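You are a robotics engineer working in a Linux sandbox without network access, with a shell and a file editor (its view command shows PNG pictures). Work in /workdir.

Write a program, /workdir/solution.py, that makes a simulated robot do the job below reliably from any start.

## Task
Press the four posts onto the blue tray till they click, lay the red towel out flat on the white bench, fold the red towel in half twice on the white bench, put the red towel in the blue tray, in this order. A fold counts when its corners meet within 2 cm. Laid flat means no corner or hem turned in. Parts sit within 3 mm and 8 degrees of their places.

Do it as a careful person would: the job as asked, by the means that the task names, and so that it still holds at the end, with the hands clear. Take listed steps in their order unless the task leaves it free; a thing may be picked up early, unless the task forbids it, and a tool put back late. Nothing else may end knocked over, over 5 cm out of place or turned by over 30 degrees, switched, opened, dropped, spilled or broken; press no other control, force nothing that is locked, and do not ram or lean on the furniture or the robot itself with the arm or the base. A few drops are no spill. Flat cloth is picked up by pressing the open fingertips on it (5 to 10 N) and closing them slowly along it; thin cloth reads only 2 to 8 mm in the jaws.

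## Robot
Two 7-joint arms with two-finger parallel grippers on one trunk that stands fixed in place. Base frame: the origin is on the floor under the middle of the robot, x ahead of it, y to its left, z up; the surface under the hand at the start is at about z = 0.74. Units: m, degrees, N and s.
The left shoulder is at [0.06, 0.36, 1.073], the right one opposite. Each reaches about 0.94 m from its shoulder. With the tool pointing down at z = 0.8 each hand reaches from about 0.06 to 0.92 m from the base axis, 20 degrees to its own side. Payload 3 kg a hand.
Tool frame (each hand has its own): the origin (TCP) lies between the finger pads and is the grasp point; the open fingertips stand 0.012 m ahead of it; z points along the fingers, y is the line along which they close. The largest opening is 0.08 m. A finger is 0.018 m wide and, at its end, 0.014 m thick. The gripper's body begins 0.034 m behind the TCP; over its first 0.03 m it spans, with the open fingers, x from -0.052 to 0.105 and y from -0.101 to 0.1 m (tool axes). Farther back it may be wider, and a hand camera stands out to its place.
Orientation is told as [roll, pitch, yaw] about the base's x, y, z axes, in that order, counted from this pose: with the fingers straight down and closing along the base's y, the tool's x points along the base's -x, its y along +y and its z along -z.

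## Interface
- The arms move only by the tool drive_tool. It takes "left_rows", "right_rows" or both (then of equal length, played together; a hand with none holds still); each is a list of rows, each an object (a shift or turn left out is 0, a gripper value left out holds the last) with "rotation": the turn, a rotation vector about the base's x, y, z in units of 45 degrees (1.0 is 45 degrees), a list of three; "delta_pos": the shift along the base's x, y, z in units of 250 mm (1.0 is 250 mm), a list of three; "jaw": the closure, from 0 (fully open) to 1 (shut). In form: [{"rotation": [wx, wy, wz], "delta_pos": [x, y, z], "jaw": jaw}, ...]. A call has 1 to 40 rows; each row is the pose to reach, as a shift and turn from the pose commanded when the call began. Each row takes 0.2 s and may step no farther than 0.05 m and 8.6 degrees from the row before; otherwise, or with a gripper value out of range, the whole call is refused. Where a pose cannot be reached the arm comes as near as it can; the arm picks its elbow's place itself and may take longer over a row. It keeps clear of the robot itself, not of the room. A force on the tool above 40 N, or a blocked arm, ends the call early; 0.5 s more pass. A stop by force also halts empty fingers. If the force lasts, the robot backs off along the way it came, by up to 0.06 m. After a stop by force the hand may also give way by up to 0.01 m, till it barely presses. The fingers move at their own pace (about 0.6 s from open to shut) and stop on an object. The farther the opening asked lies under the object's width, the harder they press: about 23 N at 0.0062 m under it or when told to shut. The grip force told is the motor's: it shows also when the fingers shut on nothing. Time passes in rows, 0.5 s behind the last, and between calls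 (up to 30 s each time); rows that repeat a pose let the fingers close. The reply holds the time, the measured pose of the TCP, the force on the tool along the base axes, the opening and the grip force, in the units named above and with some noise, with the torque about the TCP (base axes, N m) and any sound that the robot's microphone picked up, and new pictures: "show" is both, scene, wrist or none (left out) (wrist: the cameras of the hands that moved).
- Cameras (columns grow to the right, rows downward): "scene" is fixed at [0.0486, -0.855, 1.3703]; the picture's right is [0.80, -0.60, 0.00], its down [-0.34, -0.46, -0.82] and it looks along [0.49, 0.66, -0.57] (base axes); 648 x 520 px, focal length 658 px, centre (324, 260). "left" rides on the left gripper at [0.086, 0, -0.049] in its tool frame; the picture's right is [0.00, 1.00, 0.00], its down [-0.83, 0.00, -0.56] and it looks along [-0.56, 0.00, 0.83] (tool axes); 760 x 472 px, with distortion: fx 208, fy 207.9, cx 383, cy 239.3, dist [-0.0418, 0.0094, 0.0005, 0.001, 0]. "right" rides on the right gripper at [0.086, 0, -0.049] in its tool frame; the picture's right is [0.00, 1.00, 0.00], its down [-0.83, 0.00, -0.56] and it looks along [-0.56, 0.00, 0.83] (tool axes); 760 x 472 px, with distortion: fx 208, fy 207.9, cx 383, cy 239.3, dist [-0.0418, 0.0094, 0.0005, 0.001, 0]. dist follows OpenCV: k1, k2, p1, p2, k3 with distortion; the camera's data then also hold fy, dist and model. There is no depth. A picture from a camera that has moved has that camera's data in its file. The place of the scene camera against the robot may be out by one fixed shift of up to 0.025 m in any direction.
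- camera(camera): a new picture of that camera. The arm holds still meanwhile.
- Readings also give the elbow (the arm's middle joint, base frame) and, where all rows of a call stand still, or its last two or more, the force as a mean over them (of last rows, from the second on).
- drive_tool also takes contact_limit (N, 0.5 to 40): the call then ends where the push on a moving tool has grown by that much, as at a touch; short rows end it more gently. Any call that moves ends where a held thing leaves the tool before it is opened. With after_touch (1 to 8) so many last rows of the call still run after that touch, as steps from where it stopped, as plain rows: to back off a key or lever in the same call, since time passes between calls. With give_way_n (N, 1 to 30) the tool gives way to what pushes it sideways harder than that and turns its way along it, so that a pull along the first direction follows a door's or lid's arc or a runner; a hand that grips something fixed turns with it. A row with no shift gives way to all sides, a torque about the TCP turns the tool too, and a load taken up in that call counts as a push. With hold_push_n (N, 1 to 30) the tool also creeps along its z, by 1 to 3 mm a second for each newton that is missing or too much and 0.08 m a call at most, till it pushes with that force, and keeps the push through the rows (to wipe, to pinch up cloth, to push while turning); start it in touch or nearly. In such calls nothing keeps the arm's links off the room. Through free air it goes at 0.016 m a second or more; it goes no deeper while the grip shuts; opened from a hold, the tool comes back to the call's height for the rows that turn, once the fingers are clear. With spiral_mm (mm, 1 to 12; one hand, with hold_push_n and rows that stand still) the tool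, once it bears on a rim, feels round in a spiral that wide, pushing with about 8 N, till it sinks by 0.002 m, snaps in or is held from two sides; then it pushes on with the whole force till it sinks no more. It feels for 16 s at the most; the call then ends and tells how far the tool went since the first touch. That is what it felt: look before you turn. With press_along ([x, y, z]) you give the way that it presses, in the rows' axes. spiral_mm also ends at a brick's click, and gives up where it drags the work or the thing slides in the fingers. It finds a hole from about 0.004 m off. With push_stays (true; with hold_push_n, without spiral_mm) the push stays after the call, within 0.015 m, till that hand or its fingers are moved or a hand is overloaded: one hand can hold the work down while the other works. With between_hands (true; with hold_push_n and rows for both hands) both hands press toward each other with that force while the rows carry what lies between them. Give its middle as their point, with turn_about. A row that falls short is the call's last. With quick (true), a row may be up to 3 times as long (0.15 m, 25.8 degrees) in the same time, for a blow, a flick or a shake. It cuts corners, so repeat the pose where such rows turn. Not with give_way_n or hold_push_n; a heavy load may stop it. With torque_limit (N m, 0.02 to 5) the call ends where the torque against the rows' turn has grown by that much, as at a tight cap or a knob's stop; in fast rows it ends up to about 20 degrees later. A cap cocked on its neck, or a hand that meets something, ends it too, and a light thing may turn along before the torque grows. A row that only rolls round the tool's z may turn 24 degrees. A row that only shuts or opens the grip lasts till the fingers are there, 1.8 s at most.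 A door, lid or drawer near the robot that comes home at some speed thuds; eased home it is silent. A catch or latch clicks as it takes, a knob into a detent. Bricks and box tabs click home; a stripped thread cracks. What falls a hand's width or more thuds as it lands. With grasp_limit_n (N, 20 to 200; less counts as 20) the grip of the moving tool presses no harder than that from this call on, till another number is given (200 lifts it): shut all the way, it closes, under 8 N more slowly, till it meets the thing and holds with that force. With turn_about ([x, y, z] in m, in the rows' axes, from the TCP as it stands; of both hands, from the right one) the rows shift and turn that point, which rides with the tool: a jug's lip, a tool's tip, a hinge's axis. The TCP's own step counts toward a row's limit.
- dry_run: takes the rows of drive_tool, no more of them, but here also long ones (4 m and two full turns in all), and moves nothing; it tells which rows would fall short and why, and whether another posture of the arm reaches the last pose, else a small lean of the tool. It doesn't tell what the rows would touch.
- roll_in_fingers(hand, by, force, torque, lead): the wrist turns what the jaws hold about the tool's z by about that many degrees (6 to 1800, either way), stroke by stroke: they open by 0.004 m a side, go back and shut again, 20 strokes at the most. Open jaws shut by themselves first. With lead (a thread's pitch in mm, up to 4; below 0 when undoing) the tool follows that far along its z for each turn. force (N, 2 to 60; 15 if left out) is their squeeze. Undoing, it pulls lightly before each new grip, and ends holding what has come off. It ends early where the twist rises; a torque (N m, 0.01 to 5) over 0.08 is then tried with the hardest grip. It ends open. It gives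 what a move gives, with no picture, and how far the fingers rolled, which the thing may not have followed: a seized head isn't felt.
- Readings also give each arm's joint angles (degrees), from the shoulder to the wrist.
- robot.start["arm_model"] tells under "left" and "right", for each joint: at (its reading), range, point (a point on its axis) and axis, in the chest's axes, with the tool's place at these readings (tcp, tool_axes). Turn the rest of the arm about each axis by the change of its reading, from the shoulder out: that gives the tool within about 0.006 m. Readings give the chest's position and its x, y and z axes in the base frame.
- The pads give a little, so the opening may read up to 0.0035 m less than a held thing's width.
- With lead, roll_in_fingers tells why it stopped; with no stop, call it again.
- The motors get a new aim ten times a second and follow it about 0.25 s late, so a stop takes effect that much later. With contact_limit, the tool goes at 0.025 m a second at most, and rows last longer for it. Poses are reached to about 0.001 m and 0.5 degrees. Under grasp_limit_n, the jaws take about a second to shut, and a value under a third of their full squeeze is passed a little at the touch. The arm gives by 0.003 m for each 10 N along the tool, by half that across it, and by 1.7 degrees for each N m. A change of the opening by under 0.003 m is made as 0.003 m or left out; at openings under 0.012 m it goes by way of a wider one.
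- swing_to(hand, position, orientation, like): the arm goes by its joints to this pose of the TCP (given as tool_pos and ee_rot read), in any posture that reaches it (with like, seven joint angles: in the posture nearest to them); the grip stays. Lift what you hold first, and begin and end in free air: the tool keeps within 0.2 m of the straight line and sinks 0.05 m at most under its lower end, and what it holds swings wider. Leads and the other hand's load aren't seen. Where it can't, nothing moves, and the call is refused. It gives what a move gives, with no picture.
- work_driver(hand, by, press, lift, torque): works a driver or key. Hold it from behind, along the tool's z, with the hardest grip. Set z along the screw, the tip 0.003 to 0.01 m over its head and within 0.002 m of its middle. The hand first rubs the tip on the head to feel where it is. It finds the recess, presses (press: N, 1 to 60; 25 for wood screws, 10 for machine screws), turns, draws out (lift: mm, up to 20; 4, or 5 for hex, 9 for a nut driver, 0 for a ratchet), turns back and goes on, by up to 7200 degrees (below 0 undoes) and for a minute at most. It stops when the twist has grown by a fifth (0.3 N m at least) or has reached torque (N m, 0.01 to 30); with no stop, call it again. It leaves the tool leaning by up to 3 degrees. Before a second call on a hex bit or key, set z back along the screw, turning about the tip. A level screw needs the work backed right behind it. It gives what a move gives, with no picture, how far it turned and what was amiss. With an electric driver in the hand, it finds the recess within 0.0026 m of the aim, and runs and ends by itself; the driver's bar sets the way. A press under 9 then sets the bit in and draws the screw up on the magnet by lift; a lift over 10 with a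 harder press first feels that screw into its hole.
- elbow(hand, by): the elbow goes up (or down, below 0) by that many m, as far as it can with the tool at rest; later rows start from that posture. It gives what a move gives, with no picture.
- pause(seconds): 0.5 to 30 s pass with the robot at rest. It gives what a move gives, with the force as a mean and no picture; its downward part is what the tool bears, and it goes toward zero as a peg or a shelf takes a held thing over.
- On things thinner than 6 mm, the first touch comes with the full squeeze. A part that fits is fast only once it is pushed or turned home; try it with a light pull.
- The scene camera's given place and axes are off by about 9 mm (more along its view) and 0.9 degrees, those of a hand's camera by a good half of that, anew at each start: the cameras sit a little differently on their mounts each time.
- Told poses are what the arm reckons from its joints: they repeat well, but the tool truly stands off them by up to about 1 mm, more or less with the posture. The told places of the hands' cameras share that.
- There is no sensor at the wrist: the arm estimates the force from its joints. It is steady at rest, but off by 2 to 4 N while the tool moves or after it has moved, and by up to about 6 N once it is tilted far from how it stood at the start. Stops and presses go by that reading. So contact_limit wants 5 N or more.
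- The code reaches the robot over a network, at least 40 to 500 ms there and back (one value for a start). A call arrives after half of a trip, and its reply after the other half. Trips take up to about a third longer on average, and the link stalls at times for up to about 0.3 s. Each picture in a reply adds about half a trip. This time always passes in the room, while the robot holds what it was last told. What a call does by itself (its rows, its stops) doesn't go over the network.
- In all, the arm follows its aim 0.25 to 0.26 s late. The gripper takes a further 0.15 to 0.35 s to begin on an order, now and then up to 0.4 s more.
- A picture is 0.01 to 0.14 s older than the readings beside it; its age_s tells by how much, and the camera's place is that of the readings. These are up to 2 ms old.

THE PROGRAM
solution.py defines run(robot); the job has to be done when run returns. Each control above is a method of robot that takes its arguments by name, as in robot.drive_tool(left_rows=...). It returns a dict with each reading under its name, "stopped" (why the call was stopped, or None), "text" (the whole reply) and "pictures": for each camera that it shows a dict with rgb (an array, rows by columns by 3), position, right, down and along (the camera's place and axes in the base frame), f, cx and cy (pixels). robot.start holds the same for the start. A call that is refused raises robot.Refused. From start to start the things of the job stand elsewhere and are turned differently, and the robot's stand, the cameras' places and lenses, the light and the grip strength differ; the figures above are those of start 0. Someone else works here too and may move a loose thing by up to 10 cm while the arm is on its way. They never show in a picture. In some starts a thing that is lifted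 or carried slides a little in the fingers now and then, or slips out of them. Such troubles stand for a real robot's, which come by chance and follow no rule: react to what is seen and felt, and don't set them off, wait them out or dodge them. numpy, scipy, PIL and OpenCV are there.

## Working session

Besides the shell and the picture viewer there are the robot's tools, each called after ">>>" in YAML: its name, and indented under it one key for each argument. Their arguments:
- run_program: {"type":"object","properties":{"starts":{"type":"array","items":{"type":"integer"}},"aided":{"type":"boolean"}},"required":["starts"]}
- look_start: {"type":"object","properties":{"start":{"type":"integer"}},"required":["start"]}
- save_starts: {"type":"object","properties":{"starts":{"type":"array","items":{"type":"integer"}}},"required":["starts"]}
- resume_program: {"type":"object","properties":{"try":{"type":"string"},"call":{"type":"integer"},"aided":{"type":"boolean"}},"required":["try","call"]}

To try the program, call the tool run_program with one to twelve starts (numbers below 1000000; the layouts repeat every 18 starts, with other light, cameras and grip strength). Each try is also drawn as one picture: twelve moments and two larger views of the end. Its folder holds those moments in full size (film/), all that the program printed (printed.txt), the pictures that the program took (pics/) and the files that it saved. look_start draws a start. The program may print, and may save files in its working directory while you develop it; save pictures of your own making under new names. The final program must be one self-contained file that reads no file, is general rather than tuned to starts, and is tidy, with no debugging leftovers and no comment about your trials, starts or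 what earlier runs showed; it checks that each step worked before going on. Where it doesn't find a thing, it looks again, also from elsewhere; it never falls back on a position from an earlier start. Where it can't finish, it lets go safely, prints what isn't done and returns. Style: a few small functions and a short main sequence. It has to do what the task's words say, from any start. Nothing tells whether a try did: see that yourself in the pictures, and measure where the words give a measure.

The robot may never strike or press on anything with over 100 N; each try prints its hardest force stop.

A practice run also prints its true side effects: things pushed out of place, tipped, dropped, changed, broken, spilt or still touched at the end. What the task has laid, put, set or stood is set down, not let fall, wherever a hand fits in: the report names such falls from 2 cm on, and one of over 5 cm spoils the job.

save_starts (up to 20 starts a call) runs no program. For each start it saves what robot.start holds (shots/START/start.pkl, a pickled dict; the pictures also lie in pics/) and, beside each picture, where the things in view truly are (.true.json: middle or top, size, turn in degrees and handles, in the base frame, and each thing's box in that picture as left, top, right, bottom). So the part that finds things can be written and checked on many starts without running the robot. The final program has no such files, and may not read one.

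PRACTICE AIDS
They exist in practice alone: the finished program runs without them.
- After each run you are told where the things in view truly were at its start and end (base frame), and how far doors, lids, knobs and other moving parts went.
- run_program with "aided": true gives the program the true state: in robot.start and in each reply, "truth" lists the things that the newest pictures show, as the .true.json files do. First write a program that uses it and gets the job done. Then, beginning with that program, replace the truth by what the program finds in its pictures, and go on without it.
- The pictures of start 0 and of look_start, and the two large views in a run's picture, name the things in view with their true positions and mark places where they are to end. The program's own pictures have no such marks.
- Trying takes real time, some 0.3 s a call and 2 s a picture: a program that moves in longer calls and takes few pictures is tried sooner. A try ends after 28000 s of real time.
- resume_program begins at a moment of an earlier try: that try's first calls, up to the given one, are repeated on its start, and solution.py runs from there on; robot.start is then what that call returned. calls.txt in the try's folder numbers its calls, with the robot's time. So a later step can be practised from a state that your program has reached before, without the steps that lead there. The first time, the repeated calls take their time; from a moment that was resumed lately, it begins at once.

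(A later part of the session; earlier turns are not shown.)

```bash
cd /workdir; cat src/10_core.py src/15_dev.py
```

```text
"""Fit four posts to a tray, spread a towel, fold it twice and lay it in the tray.

A pose is (x, y, z, yaw, tilt): the TCP's place, the turn about the vertical and the lean about
the line along which the fingers close. Units are m, degrees, N and s.
"""
import copy
import itertools
from collections import namedtuple

import cv2
import numpy as np
from scipy.ndimage import minimum_filter1d
from scipy.optimize import least_squares
from scipy.spatial import cKDTree
from scipy.spatial.transform import Rotation
import pickle, time, traceback  # DEV

BENCH = 0.74
BENCH_DEPTH, BENCH_LEFT = 0.67, 1.01  # its depth, and how far it runs on to the left of the tray
TRAY_HALF = np.array([0.125, 0.165])
TRAY_FLOOR, TRAY_RIM, PIN_TOP = BENCH + 0.005, BENCH + 0.016, BENCH + 0.03
PINS = np.array([(1, 1), (1, -1), (-1, -1), (-1, 1)]) * [0.1147, 0.1547]
POST_LENGTH, POST_RADIUS = 0.055, 0.0102
LEAFLET_HALF, LEAFLET_HEIGHT, LEAFLET_SLOPE = 0.21, 0.27, 57
TOWEL = np.array([0.35, 0.5])
PLAID, STRIPE = 0.049, 0.015  # the pitch and width of its white stripes; each of its midlines is the edge of one
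T0, LIMIT = time.time(), [2700]  # DEV
def log(*a): print('%4.0f' % (time.time() - T0), *[np.round(x, 4).tolist() if isinstance(x, (np.ndarray, float, np.floating)) else x for x in a], file=open('log.txt', 'a'))  # DEV
def keep(name, thing, n=[0]): n[0] += 1; pickle.dump(thing, open(f'p{n[0]:03d}_{name}.pkl', 'wb')); log('kept', n[0], name)  # DEV


class Unfinished(Exception):
    """A step of the job could not be done."""


# ---------------------------------------------------------------- geometry

def heading(yaw):
    return np.array([np.cos(np.radians(yaw)), np.sin(np.radians(yaw))])


def bearing(vector):
    return np.degrees(np.arctan2(vector[1], vector[0]))


def unit(vector):
    return vector / max(np.linalg.norm(vector), 1e-9)


def wrap(angle):
    return (angle + 180) % 360 - 180


def spin(yaw):
    """The 2 x 2 matrix of a turn in the bench's plane."""
    return np.column_stack([heading(yaw), heading(yaw + 90)])


def tool_axes(pose, roll=0):
    pose = np.asarray(pose, float)
    angles = np.stack([np.zeros(pose.shape[:-1]) + roll, pose[..., 4], pose[..., 3]], -1)
    return Rotation.from_euler('xyz', angles, degrees=True).as_matrix() * [-1, 1, -1]


def raised(pose, height):
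    return np.asarray(pose, float) + [0, 0, height, 0, 0]


def densify(ways, step, turn):
    """Cut ways (count, waypoints, 5) into equally many short steps; the first pose is left out."""
    poses = []
    for a, b in zip(ways.swapaxes(0, 1), ways.swapaxes(0, 1)[1:]):
        need = max(np.linalg.norm((b - a)[:, :3], axis=1).max() / step,
                   np.linalg.norm((b - a)[:, 3:], axis=1).max() / turn, 1)
        count = int(np.ceil(need))
        poses += [a + (b - a) * k / count for k in range(1, count + 1)]
    return np.stack(poses, 1)


# ---------------------------------------------------------------- the arms

# Spheres (x, y, z, radius in the tool's frame) that cover the hand, its camera and the wrist.
HAND = np.array([(0, y, z, r) for y in (-.078, -.04, 0, .04, .078) for z, r in ((-.056, .023), (-.082, .031))]
                + [(-.04, 0, -.067, .017), (-.04, 0, -.088, .017), (.095, 0, -.069, .019), (.06, 0, -.085, .012),
                   (0, .05, -.13, .045), (0, -.05, -.13, .045), (0, 0, -.15, .055), (0, 0, -.2, .06), (0, 0, -.25, .06)])
CAMERA = np.array([0.086, 0, -0.049])
MAX_OPENING = 0.08
# Postures from which the search for joint angles sets out.
POSTURES = np.array([(-swivel, 25, swivel, 110, twist, 50, roll) for swivel, twist in ((0, 0), (30, -60), (-30, 60), (0, 80), (0, -80))
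                     for roll in (-150, -45, 60)], float)


def gap_between(ours, theirs, radii):
    """The least gap between the spheres of two arms. The links count slimmer here, for the robot guards them itself."""
    radii = np.minimum(radii, .07)
    return (np.linalg.norm(ours[:, :, None] - theirs[:, None], axis=3) - radii[:, None] - radii).min((1, 2)) - .012


class Arm:
    """One arm: its latest readings, its kinematics and the correction of its camera's mount."""

    def __init__(self, cell, name):
        model, chest = cell.robot.start['arm_model'][name], np.array(cell.robot.start['chest position'])
        self.cell, self.name, self.side = cell, name, 1 if name == 'left' else -1
        self.zero = np.array(model['at'])
        self.low, self.high = np.array(model['range']).T + [[7], [-7]]
        self.low[3], self.high[3], self.low[5] = 38, self.high[3] + 3, -8
        self.points, self.axes = np.array(model['point']) + chest, np.array(model['axis'])
        self.tcp, self.frame = np.array(model['tcp']) + chest, np.array(model['tool_axes']).T
        self.shoulder = self.points[0, :2]
        self.mount = np.zeros(6)
        self.yaw, self.aim = 0.0, None

    def read(self, what):
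        return np.array(self.cell.readings[f'{self.name}_{what}'], float)

    @property
    def pose(self):
        _, tilt, yaw = self.read('ee_rot')
        return np.array([*self.read('tool_pos'), self.yaw + wrap(yaw - self.yaw), tilt])

    @property
    def origin(self):
        """The place and the tool axes that rows count from: those last commanded if known, else those measured."""
        if self.aim is not None and np.linalg.norm((self.aim - self.pose)[:3]) < .005:
            return self.aim[:3], tool_axes(self.aim)
        return self.pose[:3], tool_axes(self.pose, self.read('ee_rot')[0])

    @property
    def other(self):
        return self.cell.right if self is self.cell.left else self.cell.left

    def forward(self, joints):
        """TCPs, tool axes, joint points and joint axes for many sets of joint angles."""
        turn, shift = np.tile(np.eye(3), (len(joints), 1, 1)), np.zeros((len(joints), 3))
        points, axes = [], []
        for point, axis, change in zip(self.points, self.axes, (joints - self.zero).T):
            points.append(turn @ point + shift)
            axes.append(turn @ axis)
            turn = turn @ Rotation.from_rotvec(np.outer(change, axis), degrees=True).as_matrix()
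            shift = points[-1] - turn @ point
        return turn @ self.tcp + shift, turn @ self.frame, np.stack(points, 1), np.stack(axes, 1)

    def inverse(self, poses, joints, rounds=4):
        """Joint angles that reach the poses by the least change from those given; and which poses are reached."""
        wanted = tool_axes(poses)
        for left in range(rounds, -1, -1):
            tcp, frame, points, axes = self.forward(joints)
            twist = Rotation.from_matrix(wanted @ frame.swapaxes(1, 2)).as_rotvec()
            error = np.hstack([poses[:, :3] - tcp, .25 * twist])
            if not left:
                return joints, np.linalg.norm(error, axis=1) < .002
            jacobian = np.concatenate([np.cross(axes, tcp[:, None] - points), .25 * axes], 2)
            change = jacobian @ np.linalg.solve(jacobian.swapaxes(1, 2) @ jacobian + 2e-4 * np.eye(6), error[..., None])
            change = np.degrees(change[..., 0])
            joints = np.clip(joints + change / np.maximum(1, np.abs(change).max(1)[:, None] / 25), self.low, self.high)

    def spheres(self, joints, opening):
        """Centres and radii of spheres round the fingers, the hand and the forearm."""
        fingers = [(0, side * (opening / 2 + out), z, r) for side in (-1, 1)
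                   for out, z, r in ((.007, .001, .009), (.012, -.02, .012))]
        hand = np.vstack([fingers, HAND])
        tcp, frame, points, axes = self.forward(joints)
        wrist, elbow, across = points[:, 5], points[:, 3], .07 * axes[:, 5]
        links = [wrist, wrist + across, wrist - across, .7 * wrist + .3 * elbow, .35 * wrist + .65 * elbow, elbow]
        centres = np.hstack([tcp[:, None] + hand[:, :3] @ frame.swapaxes(1, 2), np.stack(links, 1)])
        return centres, np.r_[hand[:, 3], .085, .075, .075, .1, .09, .11]

    def discomfort(self, joints, opening, margin=.001, alone=False):
        """How near postures come to things and to the joints' limits: infinite where the arm would touch."""
        centres, radii = self.spheres(joints, opening)
        gaps = self.cell.clearance(centres) - radii
        if not alone:
            others = self.other.spheres(self.other.read('joint angles')[None], MAX_OPENING)[0]
            gaps = np.where(gap_between(centres, others, radii)[:, None] > 0, gaps, 0)
        slack = np.minimum(joints - self.low, self.high - joints).min(1)
        strain = np.maximum(0, 1 - slack / 25) + np.maximum(0, np.abs(joints[:, 2]) / 40 - .5)
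        strain += np.maximum(0, 1 - gaps[:, 4:14].min(1) / .03) + 2 * np.maximum(0, 1 - gaps[:, 18:].min(1) / .05)
        return np.where(gaps.min(1) > margin, strain, np.inf)

    def rate(self, ways, joints, opening=MAX_OPENING, alone=False):
        """The worst discomfort along each way, begun in its own posture; infinite where the arm can't follow."""
        costs, joints = np.zeros(len(ways)), joints.copy()
        for poses in densify(ways, .04, 12).swapaxes(0, 1):
            alive = np.isfinite(costs)
            if alive.any():
                joints[alive], reached = self.inverse(poses[alive], joints[alive])
                here = np.where(reached, self.discomfort(joints[alive], opening, alone=alone), np.inf)
                costs[alive] = np.maximum(costs[alive], here)
        return costs

    def rate_swings(self, postures):
        """The cost of going by the joints from the present posture to each of others."""
        start, costs = self.read('joint angles'), np.zeros(len(postures))
        ends = self.forward(np.vstack([start, postures]))[0]
        for part in np.arange(.1, .95, .1):
            joints = start + part * (postures - start)
            tcp = self.forward(joints)[0]
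            astray = np.linalg.norm(tcp - (1 - part) * ends[0] - part * ends[1:], axis=1) > .18
            astray |= tcp[:, 2] < np.minimum(ends[0, 2], ends[1:, 2]) - .04
            costs[astray | np.isinf(self.discomfort(joints, MAX_OPENING, margin=.02, alone=True))] = np.inf
        return costs + np.abs(postures - start).max(1) / 200

    def plan(self, ways, extra=0, swing=True, worst=4, count=4, **options):
        """Postures in which to begin some of the ways, as (cost, posture, way), the best first."""
        ways = np.array([[way[0], *way] for way in ways], float)
        extra = np.repeat(np.zeros(len(ways)) + extra, len(POSTURES))
        ways, seeds = np.repeat(ways, len(POSTURES), 0), np.tile(POSTURES, (len(ways), 1))
        seeds[:, 0] -= self.side * bearing((ways[:, 0, :2] - self.shoulder).T)
        postures, reached = self.inverse(ways[:, 0], seeds, rounds=20)
        costs = np.where(reached, extra, np.inf)
        if reached.any():
            costs[reached] += self.rate(ways[reached], postures[reached], **options)
        good = costs - extra < worst
        costs[~good] = np.inf
        if good.any() and swing:
            costs[good] += self.rate_swings(postures[good])
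        log('plan', self.name, len(ways), reached.sum(), good.sum(), np.isfinite(costs).sum(), costs.min(), 'q', postures[costs.argmin()].round())  # DEV
        return [(costs[k], postures[k], ways[k, 1:]) for k in np.argsort(costs)[:count] if np.isfinite(costs[k])]

    def swing(self, ways, **options):
        """Swing to the first pose of the handiest of several ways, and return that way; or None."""
        way = self.take_up(self.plan(ways, **options))
        if way is None and self.pose[2] < 1.04 and self.plan(ways, swing=False, **options):
            self.park()
            way = self.take_up(self.plan(ways, **options))
        return way

    def take_up(self, plans):
        for _, posture, way in plans:
            try:
                reply = self.cell.call('swing_to', hand=self.name, position=way[0, :3].tolist(), like=posture.tolist(),
                                       orientation=[0.0, float(way[0, 4]), float(wrap(way[0, 3]))])
            except self.cell.robot.Refused as e:  # DEV
                log('REFUSED', e); continue  # DEV
            except self.cell.robot.Refused:
                continue
            self.yaw, self.aim = way[0, 3], None if reply['stopped'] else way[0]
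            return None if reply['stopped'] else way
        return None

    def reach(self, plan):
        """Swing into a planned posture, at once or by way of a high place. Tells whether it got there."""
        for via in (None, self.home, np.array([*(self.home + plan[2][0])[:2] / 2, *self.home[2:]])):
            if via is not None:
                self.swing([[via]])
            if np.isfinite(self.rate_swings(plan[1][None])[0]) and self.take_up([plan]) is not None:
                return True
        return False

    @property
    def home(self):
        return np.array([.42, self.cell.tray[1] + (.72 if self.side > 0 else -.05), 1.05, 0, 15])

    def park(self):
        """Take the hand up and to its own side of the work."""
        if np.linalg.norm((self.pose - self.home)[:3]) < .01 or self.take_up(self.plan([[self.home]])) is not None:
            return
        self.move([[*self.pose[:2], max(1, self.pose[2]), self.pose[3], 15]])
        if self.take_up(self.plan([[self.home]]) + self.plan([[self.home]], swing=False)) is None:
            raise Unfinished(f'the {self.name} hand could not be moved aside')

    def move(self, way, **options):
        return self.cell.drive({self: way}, **options)

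    def set_jaws(self, openings, **options):
        rows = [{'jaw': float(1 - opening / MAX_OPENING)} for opening in openings]
        return self.cell.call('drive_tool', **{f'{self.name}_rows': rows}, **options)

    def look(self):
        picture = self.cell.call('camera', camera=self.name)['pictures'][self.name]
        keep(self.name, (picture, self.cell.readings.get('truth'), self.mount, self.pose))  # DEV
        return View(picture, self.mount)

    def look_at(self, spot, distance, yaws=(0,), tilts=(15, 0, -15, -30)):
        """A picture of a spot on the bench, from as steep above as the arm can manage; or None."""
        ways, extra = [], []
        for yaw, tilt in itertools.product(yaws, tilts):
            axes = tool_axes([0, 0, 0, yaw, tilt])
            eye = np.array([*spot, BENCH]) - distance * axes @ [-.36, 0, .93]
            ways.append([(*(eye - axes @ CAMERA), yaw, tilt)])
            extra.append((tilts[0] - tilt) / 15)
        return None if self.swing(ways, extra=extra) is None else self.look()


class Cell:
    """The robot and what is known of the things round it."""

    def __init__(self, robot):
        self.robot, self.readings = robot, dict(robot.start)
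        self.left, self.right = Arm(self, 'left'), Arm(self, 'right')
        self.tray = self.leaflet = self.heap = self.front = self.end = None
        self.loose, self.fitted = [], []

    def call(self, control, **arguments):
        if time.time() - T0 > LIMIT[0]: raise TimeoutError('real time is up')  # DEV
        reply = getattr(self.robot, control)(**arguments)
        self.readings.update(reply)
        if reply.get('stopped') or 'hold_push_n' in arguments:
            self.left.aim = self.right.aim = None
        if control != 'camera':  # DEV
            for arm in (self.left, self.right):  # DEV
                if f'{arm.name}_rows' in arguments or arguments.get('hand') == arm.name: log('  t', reply['time_s'], arm.name, arm.pose, 'F', arm.read('ft_force'), 'w', arm.read('grip_width'), arm.read('grip_force'), 'q', arm.read('joint angles').round())  # DEV
            extra = [l for l in reply['text'].split('\n') if not l.startswith(('left', 'right', 'chest', 'time_s', 'stops so'))]  # DEV
            if extra: log('     ', extra)  # DEV
        return reply

    def drive(self, ways, speed=.22, opening=None, ease=0, **options):
        """Move one arm or both through their waypoints, eased over so many rows; stops early where a call is stopped."""
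        arms = list(ways)
        paths = densify(np.array([[arm.pose, *ways[arm]] for arm in arms], float), speed * .2, 24 if options.get('quick') else 8)
        while True:
            turned = np.abs(paths[:, :40 - ease, 3] - [[arm.pose[3]] for arm in arms]).max(0)
            count = max(1, np.cumprod(turned < 160).sum())
            rows = {}
            for arm, path in zip(arms, paths[:, :count]):
                place, axes = arm.origin
                padded = np.vstack([*[arm.pose] * ease, path, *[path[-1]] * ease])
                path = np.mean([padded[lag:lag + count + ease] for lag in range(ease + 1)], 0)
                turns = Rotation.from_matrix(tool_axes(path) @ axes.T).as_rotvec(degrees=True) / 45
                shifts = (path[:, :3] - place) / .25
                jaw = {} if opening is None else {'jaw': float(1 - opening / MAX_OPENING)}
                rows[f'{arm.name}_rows'] = [{'delta_pos': s.tolist(), 'rotation': t.tolist(), **jaw}
                                            for s, t in zip(shifts, turns)]
                arm.yaw, arm.aim = (arm.pose[3] + path[-1, 3]) / 2, None if arm.aim is None else path[-1]
            reply = self.call('drive_tool', **rows, **options)
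            for arm in arms:
                arm.yaw = arm.pose[3]
            paths = paths[:, count:]
            if reply['stopped'] or not paths.shape[1]:
                return reply
            if any(np.linalg.norm(path[0, :3] - arm.pose[:3]) > .049 for arm, path in zip(arms, paths)):
                return {**reply, 'stopped': 'the arm fell short'}

    def pins(self):
        return self.tray[:2] + PINS @ spin(self.tray[2]).T

    def beside_tray(self, spots):
        """How far spots lie outside the tray's outline (below 0 inside)."""
        return (np.abs((spots - self.tray[:2]) @ spin(self.tray[2])) - TRAY_HALF).max(-1)

    def before_leaflet(self, spots, z):
        if self.leaflet is None:
            return np.ones(spots.shape[:-1])
        behind, aside = np.moveaxis((spots - self.leaflet[:2]) @ spin(self.leaflet[2]), -1, 0)
        up, out = heading(LEAFLET_SLOPE)
        beyond = np.maximum(np.abs(aside) - LEAFLET_HALF, z - BENCH - LEAFLET_HEIGHT)
        return np.maximum(up * (z - BENCH) - out * behind, beyond) - .004

    def from_heap(self, spots):
        return self.heap.query(spots)[0] if self.heap else np.ones(spots.shape[:-1])

    def clearance(self, points):
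        """Distance of points from the bench, the walls and the rigid things on the bench."""
        spots, z = points[..., :2], points[..., 2]
        gaps = [z - BENCH, self.before_leaflet(spots, z), np.hypot(self.from_heap(spots), np.maximum(z - BENCH - .02, 0))]
        for arm in (self.left, self.right):
            gaps.append(np.hypot(np.linalg.norm(spots - arm.shoulder, axis=-1), np.maximum(z - 1.1, 0)) - .115)
        if self.front is not None:
            gaps += [self.front + BENCH_DEPTH - spots[..., 0], self.end - spots[..., 1]]
        if self.tray is not None:
            outside = self.beside_tray(spots)
            gaps += [np.hypot(np.maximum(np.abs(outside + .002) - .002, 0), np.maximum(z - TRAY_RIM, 0)),
                     np.maximum(outside, z - TRAY_FLOOR)]
            for index, pin in enumerate(self.pins()):
                top, radius = (TRAY_RIM + .047, .011) if index in self.fitted else (PIN_TOP - .008, .009)
                gaps.append(np.hypot(np.linalg.norm(spots - pin, axis=-1), np.maximum(z - top, 0)) - radius)
        for post in self.loose:
            along, across = np.moveaxis((spots - post[:2]) @ spin(post[2]), -1, 0)
            gaps.append(np.sqrt(np.maximum(np.abs(along) - .02, 0) ** 2 + across ** 2 + (z - BENCH - .01) ** 2) - .011)
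        return np.minimum.reduce(gaps)


def towel_truth(cell, tag=''):  # DEV
    for t in cell.readings.get('truth') or []:  # DEV
        if t['name'] == 'red towel':  # DEV
            c = np.array(t['own_corners']); d = lambda i, j: round(float(np.linalg.norm((c[i] - c[j])[:2])) * 1000)  # DEV
            log('TOWEL', tag, c, t.get('lies_open'), t.get('top_z'), {f'{i}{j}': d(i, j) for i, j in itertools.combinations(range(4), 2) if d(i, j) < 100 and abs(c[i,2]-c[j,2]) < .1}); cell.mid = np.array(t['centre'][:2]); return c  # DEV
def scene(cell, tag=''):  # DEV
    p = cell.call('camera', camera='scene')['pictures']['scene']; keep('scene', (p, cell.readings.get('truth'), np.zeros(6), np.zeros(5))); return towel_truth(cell, tag)  # DEV
def dev_bias(cell, hold):  # DEV
    a = .003 * (int(1e4 * cell.left.zero.sum()) % 3 - 1); log('BIAS', a, hold.start[3])  # DEV
    hold.bias = {arm: a * np.sign((hold.spots[arm] - hold.start[:2]) @ heading(hold.start[3] + 90)) for arm in hold.spots}  # DEV
def dev_landings(cell, hold):  # DEV
    st = hold.stations[6:]; u = heading(st[-1, 3]); d = (st[:, :2] - st[0, :2]) @ u; rev = st.copy(); rev[:, :2] += np.outer(d.min() + d.max() - 2 * d, u)  # DEV
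    ok = all(np.isfinite(a.rate(np.array([carried(a, g, hold.start, [st[0], *rev])]), a.read('joint angles')[None], .02, alone=True)[0]) for a, g in hold.grips.items())  # DEV
    up = np.outer([.012] * 5 + [.01, .005, 0, 0], [0, 0, 1, 0]); last = None  # DEV
    for name, way, turn in [('first', st, 0), ('reverse', rev, 180), ('high', st + up, 0), ('highrev', rev + up, 180)]:  # DEV
        if turn and not ok: continue  # DEV
        hold.follow([way[0]] if last is None else [last + [0, 0, .14, 0], way[0]], .2); cell.call('pause', seconds=1); towel_truth(cell, 'hung'); hold.follow(way[1:], .74, quick=True); scene(cell, '%s %.1f' % (name, st[-1, 3] + turn)); last = way[-1]  # DEV
    hold.follow([last + [0, 0, .14, 0], st[0]], .2)  # DEV
```

```bash
cd /workdir; cat src/40_outline.py src/70_fold.py src/80_tray.py src/90_main.py
```

```text
# ---------------------------------------------------------------- seeing the towel

PIXEL = 0.0015
Corner = namedtuple('Corner', 'tip outward blunt merit')
ROUND = np.array([(1, -1), (1, 1), (-1, 1), (-1, -1)])


class Outline:
    """The towel as a picture from a hand's camera shows it from above: its rim and the corners of that."""

    def __init__(self, cell, view, near=None, z=BENCH + .004):
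        self.origin = np.array([cell.front - .04, cell.tray[1] - .2])
        grid = level_grid(self.origin[0] + np.arange(0, BENCH_DEPTH + .04, PIXEL), np.arange(self.origin[1], cell.end, PIXEL), z)
        r, g, b = np.moveaxis(view.sample(grid), -1, 0) + .01
        pixels = view.pixels(grid)
        fingers = (pixels[..., 1] > 308) & (np.abs(pixels[..., 0] - view.lens[0, 2]) < 190)
        seen = (g > 1) & ~fingers & (view.eye[2] - z > .3 * np.linalg.norm(grid - view.eye, axis=-1))
        redness = cv2.GaussianBlur(np.log(r / g), (0, 0), 1)
        redness -= np.percentile(redness[seen & (b < 1.2 * r) & (g > .6 * np.median(g[seen]))], 30)
        cloth = (seen & (redness > .15) & (b > .72 * g) & (cell.before_leaflet(grid[..., :2], z) > 0)).astype(np.uint8)
        cloth = cv2.morphologyEx(cloth, cv2.MORPH_OPEN, np.ones((2, 2)), anchor=(0, 0), borderValue=0)
        cloth = cv2.morphologyEx(np.pad(cloth, 10), cv2.MORPH_CLOSE, cv2.getStructuringElement(cv2.MORPH_ELLIPSE, (17, 17)))
        rims = cv2.findContours(cloth[10:-10, 10:-10], cv2.RETR_EXTERNAL, cv2.CHAIN_APPROX_NONE)[0]
        if near is not None:
            rims = [rim for rim in rims if cv2.pointPolygonTest(rim, (near - self.origin)[::-1] / PIXEL, True) > -.06 / PIXEL]
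        rim = max(rims, key=cv2.contourArea, default=np.zeros((1, 1, 2), np.int32))
        inside = cv2.drawContours(np.zeros(seen.shape, np.uint8), [rim], 0, 1, cv2.FILLED)
        self.area, self.rim = cv2.contourArea(rim) * PIXEL ** 2, self.origin + PIXEL * rim[:, 0, ::-1]
        self.middle = self.origin + PIXEL * np.argwhere(inside).mean(0)
        self.cut = cv2.erode(seen.astype(np.uint8), np.ones((9, 9)))[rim[:, 0, 1], rim[:, 0, 0]] == 0
        slopes = np.gradient(cv2.GaussianBlur(np.clip(redness, 0, .6), (0, 0), 1.5))
        self.stripes = (slopes[0] + 1j * slopes[1]) * cv2.erode(inside, np.ones((9, 9)))
        self.corners = self.find_corners() if self.area > .001 else []

    def weave(self, spot):
        """Four times the stripes' direction near a spot, as a complex number that is longer the more they agree."""
        low = np.maximum(((spot - self.origin - .033) / PIXEL).astype(int), 0)
        slopes = self.stripes[low[0]:low[0] + 44, low[1]:low[1] + 44]
        return (np.abs(slopes) * np.exp(4j * np.angle(slopes))).sum() / (np.abs(slopes).sum() + 1e-6)

    def stripe_near(self, spot, way, length):
        """How far from a spot, going one way, the middle of the nearest white stripe lies; judged over a length of it."""
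        ahead, aside = ((self.origin + PIXEL * np.argwhere(self.stripes) - spot) @ spin(way)).T
        slopes = (self.stripes[self.stripes != 0] * np.exp(-1j * np.radians(way))).real
        wave = slopes * np.exp(2j * np.pi * ahead / PLAID - (ahead / PLAID) ** 2 - (2 * aside / length) ** 2)
        return np.angle(wave.sum() / 1j) * PLAID / (2 * np.pi)

    def off_rim(self, spot):
        return np.linalg.norm(self.rim - spot, axis=1).min()

    def find_corners(self):
        """The rim's corners. Merit is near 1 for square ones along the stripes, as the towel's own are if they lie free."""
        closed = np.vstack([self.rim, self.rim[:1]])
        lengths = np.r_[0, np.cumsum(np.linalg.norm(np.diff(closed, axis=0), axis=1))]
        rim = np.column_stack([np.interp(np.arange(0, lengths[-1], .002), lengths, part) for part in closed.T])
        angles = np.mean([(bearing((np.roll(rim, far, 0) - rim).T) - bearing((np.roll(rim, -far, 0) - rim).T)) % 360 for far in (16, 30)], 0)
        corners = []
        for k in np.flatnonzero((angles < 135) & (angles == minimum_filter1d(angles, 31, mode='wrap'))):
            sides = [np.take(rim, k + way * np.arange(5, 24), 0, mode='wrap') for way in (1, -1)]
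            ways = [unit(side[-6:].mean(0) - side[:6].mean(0)) for side in sides]
            meeting = np.linalg.lstsq(np.column_stack([ways[0], -ways[1]]), sides[1].mean(0) - sides[0].mean(0), rcond=None)[0]
            tip = sides[0].mean(0) + meeting[0] * ways[0]
            blunt = np.linalg.norm(tip - rim[k])
            outward, angle = bearing(-ways[0] - ways[1]), abs(wrap(bearing(ways[1]) - bearing(ways[0])))
            weave = -(self.weave(rim[k] - .04 * heading(outward)) * np.exp(-4j * np.radians(outward))).real
            if not self.cut[np.linalg.norm(self.rim - rim[k], axis=1) < .02].any():
                merit = max(0, .5 + 1.3 * weave - max(abs(angle - 83) - 12, 0) / 50 - 25 * max(blunt - .005, 0))
                corners.append(Corner(rim[k] + (tip - rim[k]) * min(1, .005 / (blunt + 1e-6)), outward, blunt, merit))
        return corners

    def corner_near(self, spot, outward, within):
        """The corner nearest to a spot that points about that way; or None."""
        fitting = [corner for corner in self.corners
                   if np.linalg.norm(corner.tip - spot) < within and abs(wrap(corner.outward - outward)) < 40]
        return min(fitting, key=lambda corner: np.linalg.norm(corner.tip - spot), default=None)

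    def runs_along(self, start, end):
        """Near 1 if the stripes on top follow the line between two spots of the rim, near 0 if another layer covers it."""
        inward = .035 * unit(self.middle - (start + end) / 2)
        weaves = np.array([self.weave(spot + inward) for spot in np.linspace(start, end, 9)[2:-2]])
        return np.sort((weaves / np.abs(weaves).mean() * np.exp(-4j * np.radians(bearing(end - start)))).real)[:3].mean()

    def as_rectangle(self, size, slack):
        """Where the straight sides meet, counterclockwise from a short side on, if the towel lies as a rectangle of this size.
        Each of these corners is as blunt as the rim stays off it."""
        middle, length, width, yaw = box_round(self.rim)
        half, corners = np.array([length, width]) / 2, []
        for signs in ROUND:
            inside, lines = half - (self.rim - middle) @ spin(yaw) * signs, []
            for depth, along in (inside.T, inside.T[::-1]):
                side = (depth < .045) & (along > .4 * half.min()) & (along < 1.2 * half.min())
                if side.sum() < 20:
                    return None
                lines.append(np.polyfit(along[side], depth[side], 1))
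            (a, b), (c, d) = lines
            tip = middle + spin(yaw) @ (signs * (half - np.linalg.solve([[1, -a], [-c, 1]], [b, d])))
            blunt = max(-cv2.pointPolygonTest(self.rim.astype(np.float32), tip.tolist(), True), 0)
            corners.append(Corner(tip, yaw + bearing(signs), blunt, 1))
        tips = np.array([corner.tip for corner in corners])
        sides = np.linalg.norm(np.roll(tips, -1, 0) - tips, axis=1)
        log('RECT', sides, self.area / np.prod(size), np.array([c.blunt for c in corners]))  # DEV
        return corners if np.abs(sides - np.tile(size, 2)).max() < slack and self.area > (1 - 4 * slack) * np.prod(size) else None


# ---------------------------------------------------------------- sliding and folding

def axis_near(towel, lie):
    """The direction of the towel's long axis that is nearest to one believed."""
    return lie + wrap(2 * (box_round(towel.rim)[3] - lie)) / 2


def slide(cell, start, goal, turn):
    """Press the open fingertips on the towel's middle, and shift and turn it. Tells what part of that one hand could do."""
    height = floor_at(cell, start) - BENCH + .004
    for part in (1, .5, .25):
        choices = []
        for arm in (cell.left, cell.right):
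            lines = [[leaning(arm, start + along * (goal - start), height, yaw + along * turn) for along in np.linspace(0, part, 4)]
                     for yaw in range(0, 360, 30)]
            ways = [[above(line[0]), *line, above(line[-1])] for line in lines]
            choices += [(cost, arm, ways) for cost, _, _ in arm.plan(ways, swing=False, alone=True, count=1)]
        for _, arm, ways in sorted(choices, key=lambda choice: choice[0]):
            arm.other.park()
            way = arm.swing(ways)
            if way is not None:
                arm.move([raised(way[1], .03), raised(way[1], .004)], speed=.12, opening=MAX_OPENING)
                push = {**pressing(arm, 5), 'press_along': [0, 0, -1]}
                arm.set_jaws([MAX_OPENING] * 8, **push)
                arm.move(raised(way[2:-1], arm.pose[2] - way[1, 2]), speed=.06, **push)
                arm.move([raised(arm.pose, .03), above(arm.pose)], speed=.12)
                log('SLID', arm.name, part, start, goal, turn)  # DEV
                return part
    raise Unfinished('the towel lies out of reach')


def shift_towel(cell, towel, lie, goal, turn):
    """Slide the towel, whose long axis points along lie, toward a place, turning it. Returns its outline and lie then.
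    A single layer would wrinkle ahead of the fingers, so it is pulled by its leading edge and not turned."""
    middle, length, _, _ = box_round(towel.rim)
    lead = np.zeros(2)
    if length > .45:
        turn, lead = 0, unit(goal - middle) / np.abs(unit(goal - middle) @ spin(lie) / (TOWEL[::-1] / 2 - .03)).max()
    part = slide(cell, middle + lead, goal + lead, 1.05 * turn)
    towel = look_at_towel(cell, middle + part * (goal - middle), .2 + .4 * length)
    return towel, axis_near(towel, lie + part * turn)


def side_pinch(opening, inset, lift):
    """A pinch that closes along a side of the towel."""
    styles = tuple((turn, tilt, abs(tilt) / 40) for turn in (0, 180) for tilt in (0, -12, 12, -24))
    return Pinch((-inset, 0), (-inset, 0), opening, styles, lift)


# The closed side of a folded towel is lifted first: that raises a ridge in both layers, which the other hand can pinch.
HEM_PINCH, CLOSED_PINCH, OPEN_PINCH = side_pinch(.04, .016, .012), side_pinch(.07, .016, .04), side_pinch(.06, .012, .03)
# The half that lands underneath falls a little short, so the towel is pinched this far behind its midline.
SETBACKS = {HEM_PINCH: .002, CLOSED_PINCH: .003, OPEN_PINCH: .005}
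# Steps that take a row each. Two layers are drawn out briskly. Four are swung out behind the hands and set down
# nearly flat, so that they don't shift on each other.
DRAW = [(.365, .275), (.265, .235), (.165, .17), (.085, .1), (.035, .05), (.01, .02), (0, .006)]
SWING = [(.136, .196), (.092, .18), (.007, .185), (.093, .185), (.178, .166), (.134, .09), (.067, .031), (.015, .006), (0, .006)]


class CreaseHold(Hold):
    """A hold on both ends of the crease that is to be made. Hung from these, the towel folds by its own weight."""
    skews = (0,)

    def __init__(self, cell, places, facing, towel, corners):
        super().__init__(cell, places, facing)
        self.tips = np.array([corner.tip for corner in corners])
        self.stripe = np.copysign(STRIPE / 2, towel.stripe_near(self.start[:2], facing, .3))
        self.bias = dict.fromkeys(places, 0)  # DEV
        log('STRIPE', facing, towel.stripe_near(self.start[:2], facing, .3))  # DEV

    def aim(self, arm, skew=0):
        """The pose at which a hand meets the midline, found by the stripes; None if the towel has been moved."""
        side, pinch, planned, facing = self.corners[arm], self.pinches[arm], self.plans[arm][2][1], self.start[3]
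        seen, inward = Outline(self.cell, arm.look(), side.tip), -heading(side.outward)
        ends = sorted(self.tips, key=lambda tip: tip @ inward)[:2]
        log('AIM ends', arm.name, np.array([seen.off_rim(spot) for spot in (side.tip, *ends)]))  # DEV
        if max(map(seen.off_rim, (side.tip, *ends))) > .028:
            return None
        astray = seen.stripe_near(side.tip + .025 * inward + self.stripe * heading(facing), facing, .05)
        log('ASTRAY', arm.name, astray, self.bias[arm]); astray += self.bias[arm]  # DEV
        beside = seen.rim[np.linalg.norm(seen.rim - side.tip, axis=1) < .04]
        spot = side.tip + (np.median((beside - side.tip) @ inward) - pinch.open[0]) * inward
        return np.array([*(spot + (astray - SETBACKS[pinch]) * heading(facing)), *planned[2:]])

    def lay(self):
        """Let the hanging towel come to rest, then take it quickly through the steps."""
        self.cell.call('pause', seconds=1)
        towel_truth(self.cell, 'hung')  # DEV
        return self.follow(self.stations[7:], .74, quick=True)

    def set_down(self):
        """Open the jaws a little, and tip the pinched crease over forward with the rear fingers."""
        ahead = np.r_[.025 * heading(self.stations[-1, 3]), 0, 0, 0]
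        self.cell.drive({arm: [arm.pose] * 4 + [raised(arm.pose + ahead, .003), raised(arm.pose + ahead, .04), above(arm.pose)]
                         for arm in self.grips}, speed=.1, opening=.02)


def hold_for_fold(cell, towel, corners, closed):
    """The best hold on the middles of the towel's long sides; or None. A folded towel's closed side faces as given."""
    places, options = [], []
    size, steps = (HALF, DRAW) if closed is None else (QUARTER, SWING)
    for a, b in (corners[1:3], [corners[3], corners[0]]):
        outward = bearing(b.tip - a.tip) - 90
        pinch = HEM_PINCH if closed is None else CLOSED_PINCH if abs(wrap(outward - closed)) < 90 else OPEN_PINCH
        places.append((Corner((a.tip + b.tip) / 2, outward, 0, 1), pinch))
    for (across, shared), side in itertools.product(both_hands(cell, places), (90, -90)):
        hold = CreaseHold(cell, shared, across + side, towel, corners)
        hold.side = closed is not None and np.sign(wrap(closed - hold.start[3]))
        for final in np.arange(-15, 200, 15):
            if abs(final - across) < 70:
                cost, end = handiest_end(hold, final + side, size, steps)
                cost += 7 * heading(final)[1] ** 2 + heading(final + side)[1] if closed is None else min(way_in(cell, hold.side)[0], 3)
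                options.append((cost + ((final - 90) / 90) ** 2, end, steps, hold))
    return best_hold(options, 14)


def bring_in_reach(cell, towel, size, closed):
    """Slide the towel to where both hands reach it better. Returns its outline and the direction of its closed side then."""
    lie, options = box_round(towel.rim)[3] if closed is None else axis_near(towel, closed + 90), []
    for turn in [0] if closed is None else range(-90, 91, 15):
        middles, costs = placing(cell, lie - 90 + turn, size * 1)
        options.append((costs.min() + 3 * heading(lie + turn)[1] ** 2, turn, middles[costs.argmin()]))
    _, turn, goal = min(options, key=lambda option: option[0])
    towel, lie = shift_towel(cell, towel, lie, goal, turn)
    return towel, None if closed is None else lie - 90


def fold_towel(cell, towel, closed=None):
    """Fold the towel in half. Returns its outline and the hold that made the fold, or None."""
    size, folded = (TOWEL, HALF) if closed is None else (HALF, QUARTER)
    for _ in range(5):
        corners = towel.as_rectangle(size, .04)
        if corners is None:
            return None
        hold = hold_for_fold(cell, towel, corners, closed)
        if hold and closed is None: dev_bias(cell, hold)  # DEV
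        if hold is None:
            towel, closed = bring_in_reach(cell, towel, size, closed)
        elif hold.take():
            towel_truth(cell, 'taken')  # DEV
            hold.hang()
            if closed is not None: dev_landings(cell, hold)  # DEV
            held = hold.lay()
            scene(cell, 'laid %.1f' % hold.stations[-1, 3])  # DEV
            hold.set_down()
            for a in hold.grips: a.look()  # DEV
            towel = look_at_towel(cell, hold.middle, .33)
            return (towel, hold) if held and towel.as_rectangle(folded, .03) else None
        else:
            towel = look_at_towel(cell, towel.middle)
    return None


# ---------------------------------------------------------------- into the tray

# The folded towel is drawn in between two posts by its heart, the corner where both creases meet. Its side is 1 if the
# short edge then trails on the left and -1 if on the right. The heart's ways through a long and a short side of the tray
# are given as (inside the rim, toward that side, height).
WAYS_IN = [np.array([(-.03, 0, .012), (-.005, 0, .03), (.07, -.02, .03), (.11, -.02, .022), (.18, .02, .022), (.22, .02, .03),
                     (.278, 0, .03), (.278, 0, .02)]),
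           np.array([(-.03, -.055, .012), (-.005, -.055, .04), (.09, -.065, .04), (.15, -.068, .025), (.24, -.072, .022),
                     (.305, -.078, .022), (.305, -.078, .018)])]
TO_HEART, HEART_ANGLE = np.linalg.norm(QUARTER) / 2, bearing(QUARTER[::-1])
HEART_PINCH = Pinch((-.02, 0), (-.02, 0), .065, [(turn, tilt, tilt / 30) for turn in (0, 180) for tilt in (0, 15)])


def way_in(cell, side):
    """The cost of the best way into the tray, and the heart's stations along it."""
    options = []
    for quarter, skew in itertools.product(range(4), range(-15, 26, 5)):
        inward, (inside, aside, heights) = cell.tray[2] + 90 * quarter, WAYS_IN[quarter % 2].T
        aside = side * (aside + (inside - .1) * np.tan(np.radians(skew)) * (inside < (.25, .1)[quarter % 2]))
        spots = cell.tray[:2] + np.c_[inside - TRAY_HALF[quarter % 2], aside] @ spin(inward).T
        facing = inward + side * skew
        rim = spots[0] - TO_HEART * heading(facing) + (SQUARE * QUARTER[::-1]) @ spin(facing + side * HEART_ANGLE).T
        room = min(cell.before_leaflet(rim, BENCH).min() - .015, (rim[:, 0].min() - cell.front + .03) / 2, 0)
        if heading(inward)[1] < -.3:
            cost = quarter % 2 + (skew / (20, 10)[quarter % 2]) ** 2 + (room / .012) ** 2
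            options.append((cost, np.c_[spots, heights, np.full(len(spots), facing)]))
    return min(options, key=lambda option: option[0])


def bring_to_tray(cell, towel, lie, side):
    """Slide the folded towel till its heart points into the tray. Returns its outline and lie, and the way in."""
    for _ in range(6):
        locate_tray(cell)
        stations = way_in(cell, side)[1]
        goal, wanted = stations[0, :2] - TO_HEART * heading(stations[0, 3]), stations[0, 3] + side * HEART_ANGLE
        log('STAGING', box_round(towel.rim)[0] - goal, wrap(wanted - lie))  # DEV
        if np.linalg.norm(box_round(towel.rim)[0] - goal) < .02 and abs(wrap(wanted - lie)) < 7:
            return towel, lie, stations
        towel, lie = shift_towel(cell, towel, lie, goal, wrap(wanted - lie))
    raise Unfinished('the folded towel could not be brought to the tray')


def draw_in(cell, towel, lie, side, stations):
    """Take the heart and draw the towel over the tray's rim. Tells whether the heart was taken."""
    corners, outward = towel.as_rectangle(QUARTER, .04), lie - side * 45
    if corners is None:
        raise Unfinished('the towel has come unfolded')
    heart = max(corners, key=lambda corner: corner.tip @ heading(outward))._replace(outward=outward)
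    facing = stations[0, 3] + wrap(lie - side * HEART_ANGLE - stations[0, 3])
    holds = [Hold(cell, {arm: (heart, HEART_PINCH)}, facing) for arm in (cell.right, cell.left)]
    stations = np.array([holds[0].start + [0, 0, .012, 0], *(stations[1:] + [*(spin(outward) @ HEART_PINCH.shut), 0, 0])])
    hold = next((hold for hold in holds if hold.plan(stations)), None)
    if hold is None:
        raise Unfinished('the folded towel could not be drawn into the tray')
    if not hold.take():
        return False
    scene(cell, 'taken'); hold.follow(stations[:3], .08); scene(cell, 'gate'); hold.follow(stations[3:5], .08); scene(cell, 'half in'); stations = stations[5:]  # DEV
    hold.follow(stations, .08)
    scene(cell, 'in')  # DEV
    hold.let_go(hold.grips, press=False)
    return True


def put_in_tray(cell, towel, lie, side):
    """Bring the folded towel to the tray, draw it in and square it up there."""
    for _ in range(3):
        towel, lie, stations = bring_to_tray(cell, towel, lie, side)
        drawn = draw_in(cell, towel, lie, side, stations)
        towel = look_at_towel(cell, cell.tray[:2] if drawn else towel.middle, .3)
        lie = axis_near(towel, lie)
        if cell.beside_tray(towel.middle) < 0:
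            break
    for _ in range(4):
        log('INSIDE', cell.beside_tray(towel.rim).max(), wrap(2 * (cell.tray[2] + 90 - lie)) / 2)  # DEV
        if cell.beside_tray(towel.rim).max() < -.006:
            return
        if cell.beside_tray(towel.middle) < 0:
            towel, lie = shift_towel(cell, towel, lie, cell.tray[:2], wrap(2 * (cell.tray[2] + 90 - lie)) / 2)
    raise Unfinished('the towel does not lie wholly in the tray')


# ---------------------------------------------------------------- the job

def spread_and_fold(cell, spot):
    """Lay the towel flat and fold it twice, starting afresh if a fold goes wrong. Returns its outline, lie and side."""
    for _ in range(3):
        towel = spread_towel(cell, spot)
        log('STAGE flat', cell.readings['time_s'])  # DEV
        spot, folded = towel.middle, fold_towel(cell, towel)
        log('STAGE fold1', bool(folded), cell.readings['time_s'])  # DEV
        if folded:
            folded = fold_towel(cell, folded[0], folded[1].stations[-1, 3])
            log('STAGE fold2', bool(folded), cell.readings['time_s'])  # DEV
        if folded:
            towel, hold = folded
            return towel, axis_near(towel, hold.stations[-1, 3] + 90 * hold.side), hold.side
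    raise Unfinished('the towel could not be folded')


def do_job(cell):
    survey(cell)
    fit_posts(cell)
    log('STAGE posts done', cell.readings['time_s'])  # DEV
    spot = cell.heap.data.mean(0) if cell.heap else np.array([cell.front + .27, cell.tray[1] + .45])
    cell.heap, cell.loose = None, []
    cell.left.park()
    cell.end = find_end(cell, cell.left.look())
    put_in_tray(cell, *spread_and_fold(cell, spot))
    log('STAGE done', cell.readings['time_s'])  # DEV


def clear_hand(arm):
    """Set down whatever the hand still holds, and take it away from the work."""
    if arm.read('grip_force') > 5 and arm.read('grip_width') > .0007:
        arm.move([[*arm.pose[:2], PINCH_Z, *arm.pose[3:]]], contact_limit=8)
        arm.set_jaws([POST_OPENING] * 2)
        lift_off(arm.cell, [arm])
    arm.park()


def run(robot):
    cell = Cell(robot)
    for step, subject in ((do_job, cell), (clear_hand, cell.left), (clear_hand, cell.right)):
        try:
            step(subject)
        except (Unfinished, robot.Refused) as trouble:
            print('Not done:', trouble)
        except Exception: log(traceback.format_exc()); print('FAILED')  # DEV
```

```bash
cd /workdir; cat dev/sm.py; python3 dev/sm.py 080 | cut -c1-400; ls runs | tail -40
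```

```text
import sys,glob,re,ast,itertools,numpy as np
for d in sorted(glob.glob('/workdir/runs/%s_*'%sys.argv[1])):
    if len(sys.argv)>2 and d.split('start')[1] not in sys.argv[2:]: continue
    L=open(d+'/log.txt').read().split('\n'); out=[]; last=None; n=0; stage=0
    def g():
        c=last; dd=lambda i,j,k=2:int(1000*np.linalg.norm((c[i]-c[j])[:k]))
        return dd
    for l in L:
        if ' TOWEL ' in l:
            m=re.search(r'(\[\[.*\]\]) (\S+)',l); last=np.array(ast.literal_eval(m.group(1))); op=m.group(2)
            if stage==0 and 'seen' in l: out.append(op[1:])
        w=l.split()
        if 'FAULTS' in l: out.append('F%s'%w[-1])
        if 'PINCH' in l and re.search(r'0\.000\d?[,\]]|\b0\.0[,\]]|0\.0[2-7]',l): out.append('miss')
        if 'SLID' in l: out.append('sl')
        if 'STAGE' in l:
            s=w[2]
            if s=='flat': dd=g(); out.append('\n   flat@%s %s z%s'%(w[0],[dd(0,1),dd(1,2),dd(2,3),dd(3,0)],(1000*(last[:,2]-.74)).round().astype(int).tolist())); stage=1
            elif s=='fold1': dd=g(); out.append('F1@%s %s 03:%d/%d 12:%d/%d'%(w[0],w[3],dd(0,3),dd(0,3,3),dd(1,2),dd(1,2,3))); stage=1 if w[3]=='True' else 0
            elif s in('fold2','done'): dd=g(); out.append('\n   %s@%s %s %s max3d %d'%(s,w[0],w[3],[dd(i,j) for i,j in itertools.combinations(range(4),2)],max(dd(i,j,3) for i,j in itertools.combinations(range(4),2)))); stage=0 if w[3]=='False' else 1
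            else: out.append('%s@%s'%(s,w[0]))
    print(d.split('/')[-1],' '.join(out))
080_start0 posts@290 .22 .22 .29 .32 .34 .48 .4 .36 .57 .33 .45 miss .59 .88 F4
080_start10 posts@406 .2 .4 .56 .82 .36 .36 .46 .47 .35 .58
080_start12 posts@284 .2 .34 .65 .26 .49 .55 .34 .77 .42 .4
080_start14 posts@252 .23 .31 .34 .46 .55
080_start16 posts@382 .23 .28 .31 .4 .84 .79 .79 .75 .79 miss .81 .76
080_start3 posts@365 .24 miss .41 .59 .89 F4 .9 F4 .94 F3 .94 F2 .85 F4 .84 F4 .84 .33 miss
080_start4 posts@307 .24 miss .42 miss miss .58 .89 F4 .91 F4 miss .85 F4 .84 .83 .78 .72
080_start5 posts@371 .2 miss .33 miss .59 .86 F4 .89 F4 .87 F4 .88 F4 .81 .76 .75
080_start6 posts@312 .2 .31 .33 miss miss .71 miss .8 .84 .81 .81 .81 .76
080_start7 posts@271 .25 .33 miss .34 .44 .59 miss .59 .95 F3 .96 F1 .96 F1 .96 F1 .96 F1 .96 F1 .96 F1 .96 F1 .96 F1 .96 F1 .96 F1 .96 F0 
   flat@1592 [337, 504, 321, 479] z[9, 21, 8, 15] sl sl sl sl sl F1@1858 False 03:488/488 12:503/503 .97 F1 .97 F0 
   flat@1922 [342, 503, 347, 508] z[7, 21, 9, 15] sl sl sl sl sl F1@2171 False 03:508/508 12:504/504 .98 F0 
   flat@2175 [342, 504, 348, 508] z[8, 21, 9, 16] sl sl sl sl sl F1@2413 False 03:508/508 12:503/503
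080_start8 posts@291 .2 .21 miss .37 miss .58 .88 F4 .9 F4 .81 .76 miss .87 miss .81 miss .92
080_start9 posts@350 .22 .44 miss .33 .42 .6 .41 .98 F0 
   flat@1513 [349, 516, 338, 497] z[2, 1, 1, 14] F1@1688 True 03:14/18 12:9/9 
   fold2@2255 True [15, 185, 224, 191, 227, 46] max3d 227 sl sl 
   done@2578 703.1 [10, 24, 9, 32, 11, 32] max3d 32
063_start1
064_start1
065_start135
065_start19
065_start23
065_start26
065_start30
065_start35
065_start36
065_start43
065_start46
065_start47
065_start49
065_start50
066_start1
067_start1
068_start1
069_start1
070_start1
071_start1
072_start1
073_start1
074_start1
075_start1
076_start1
077_start1
078_start1
079_start1
080_start0
080_start10
080_start12
080_start14
080_start16
080_start3
080_start4
080_start5
080_start6
080_start7
080_start8
080_start9
```

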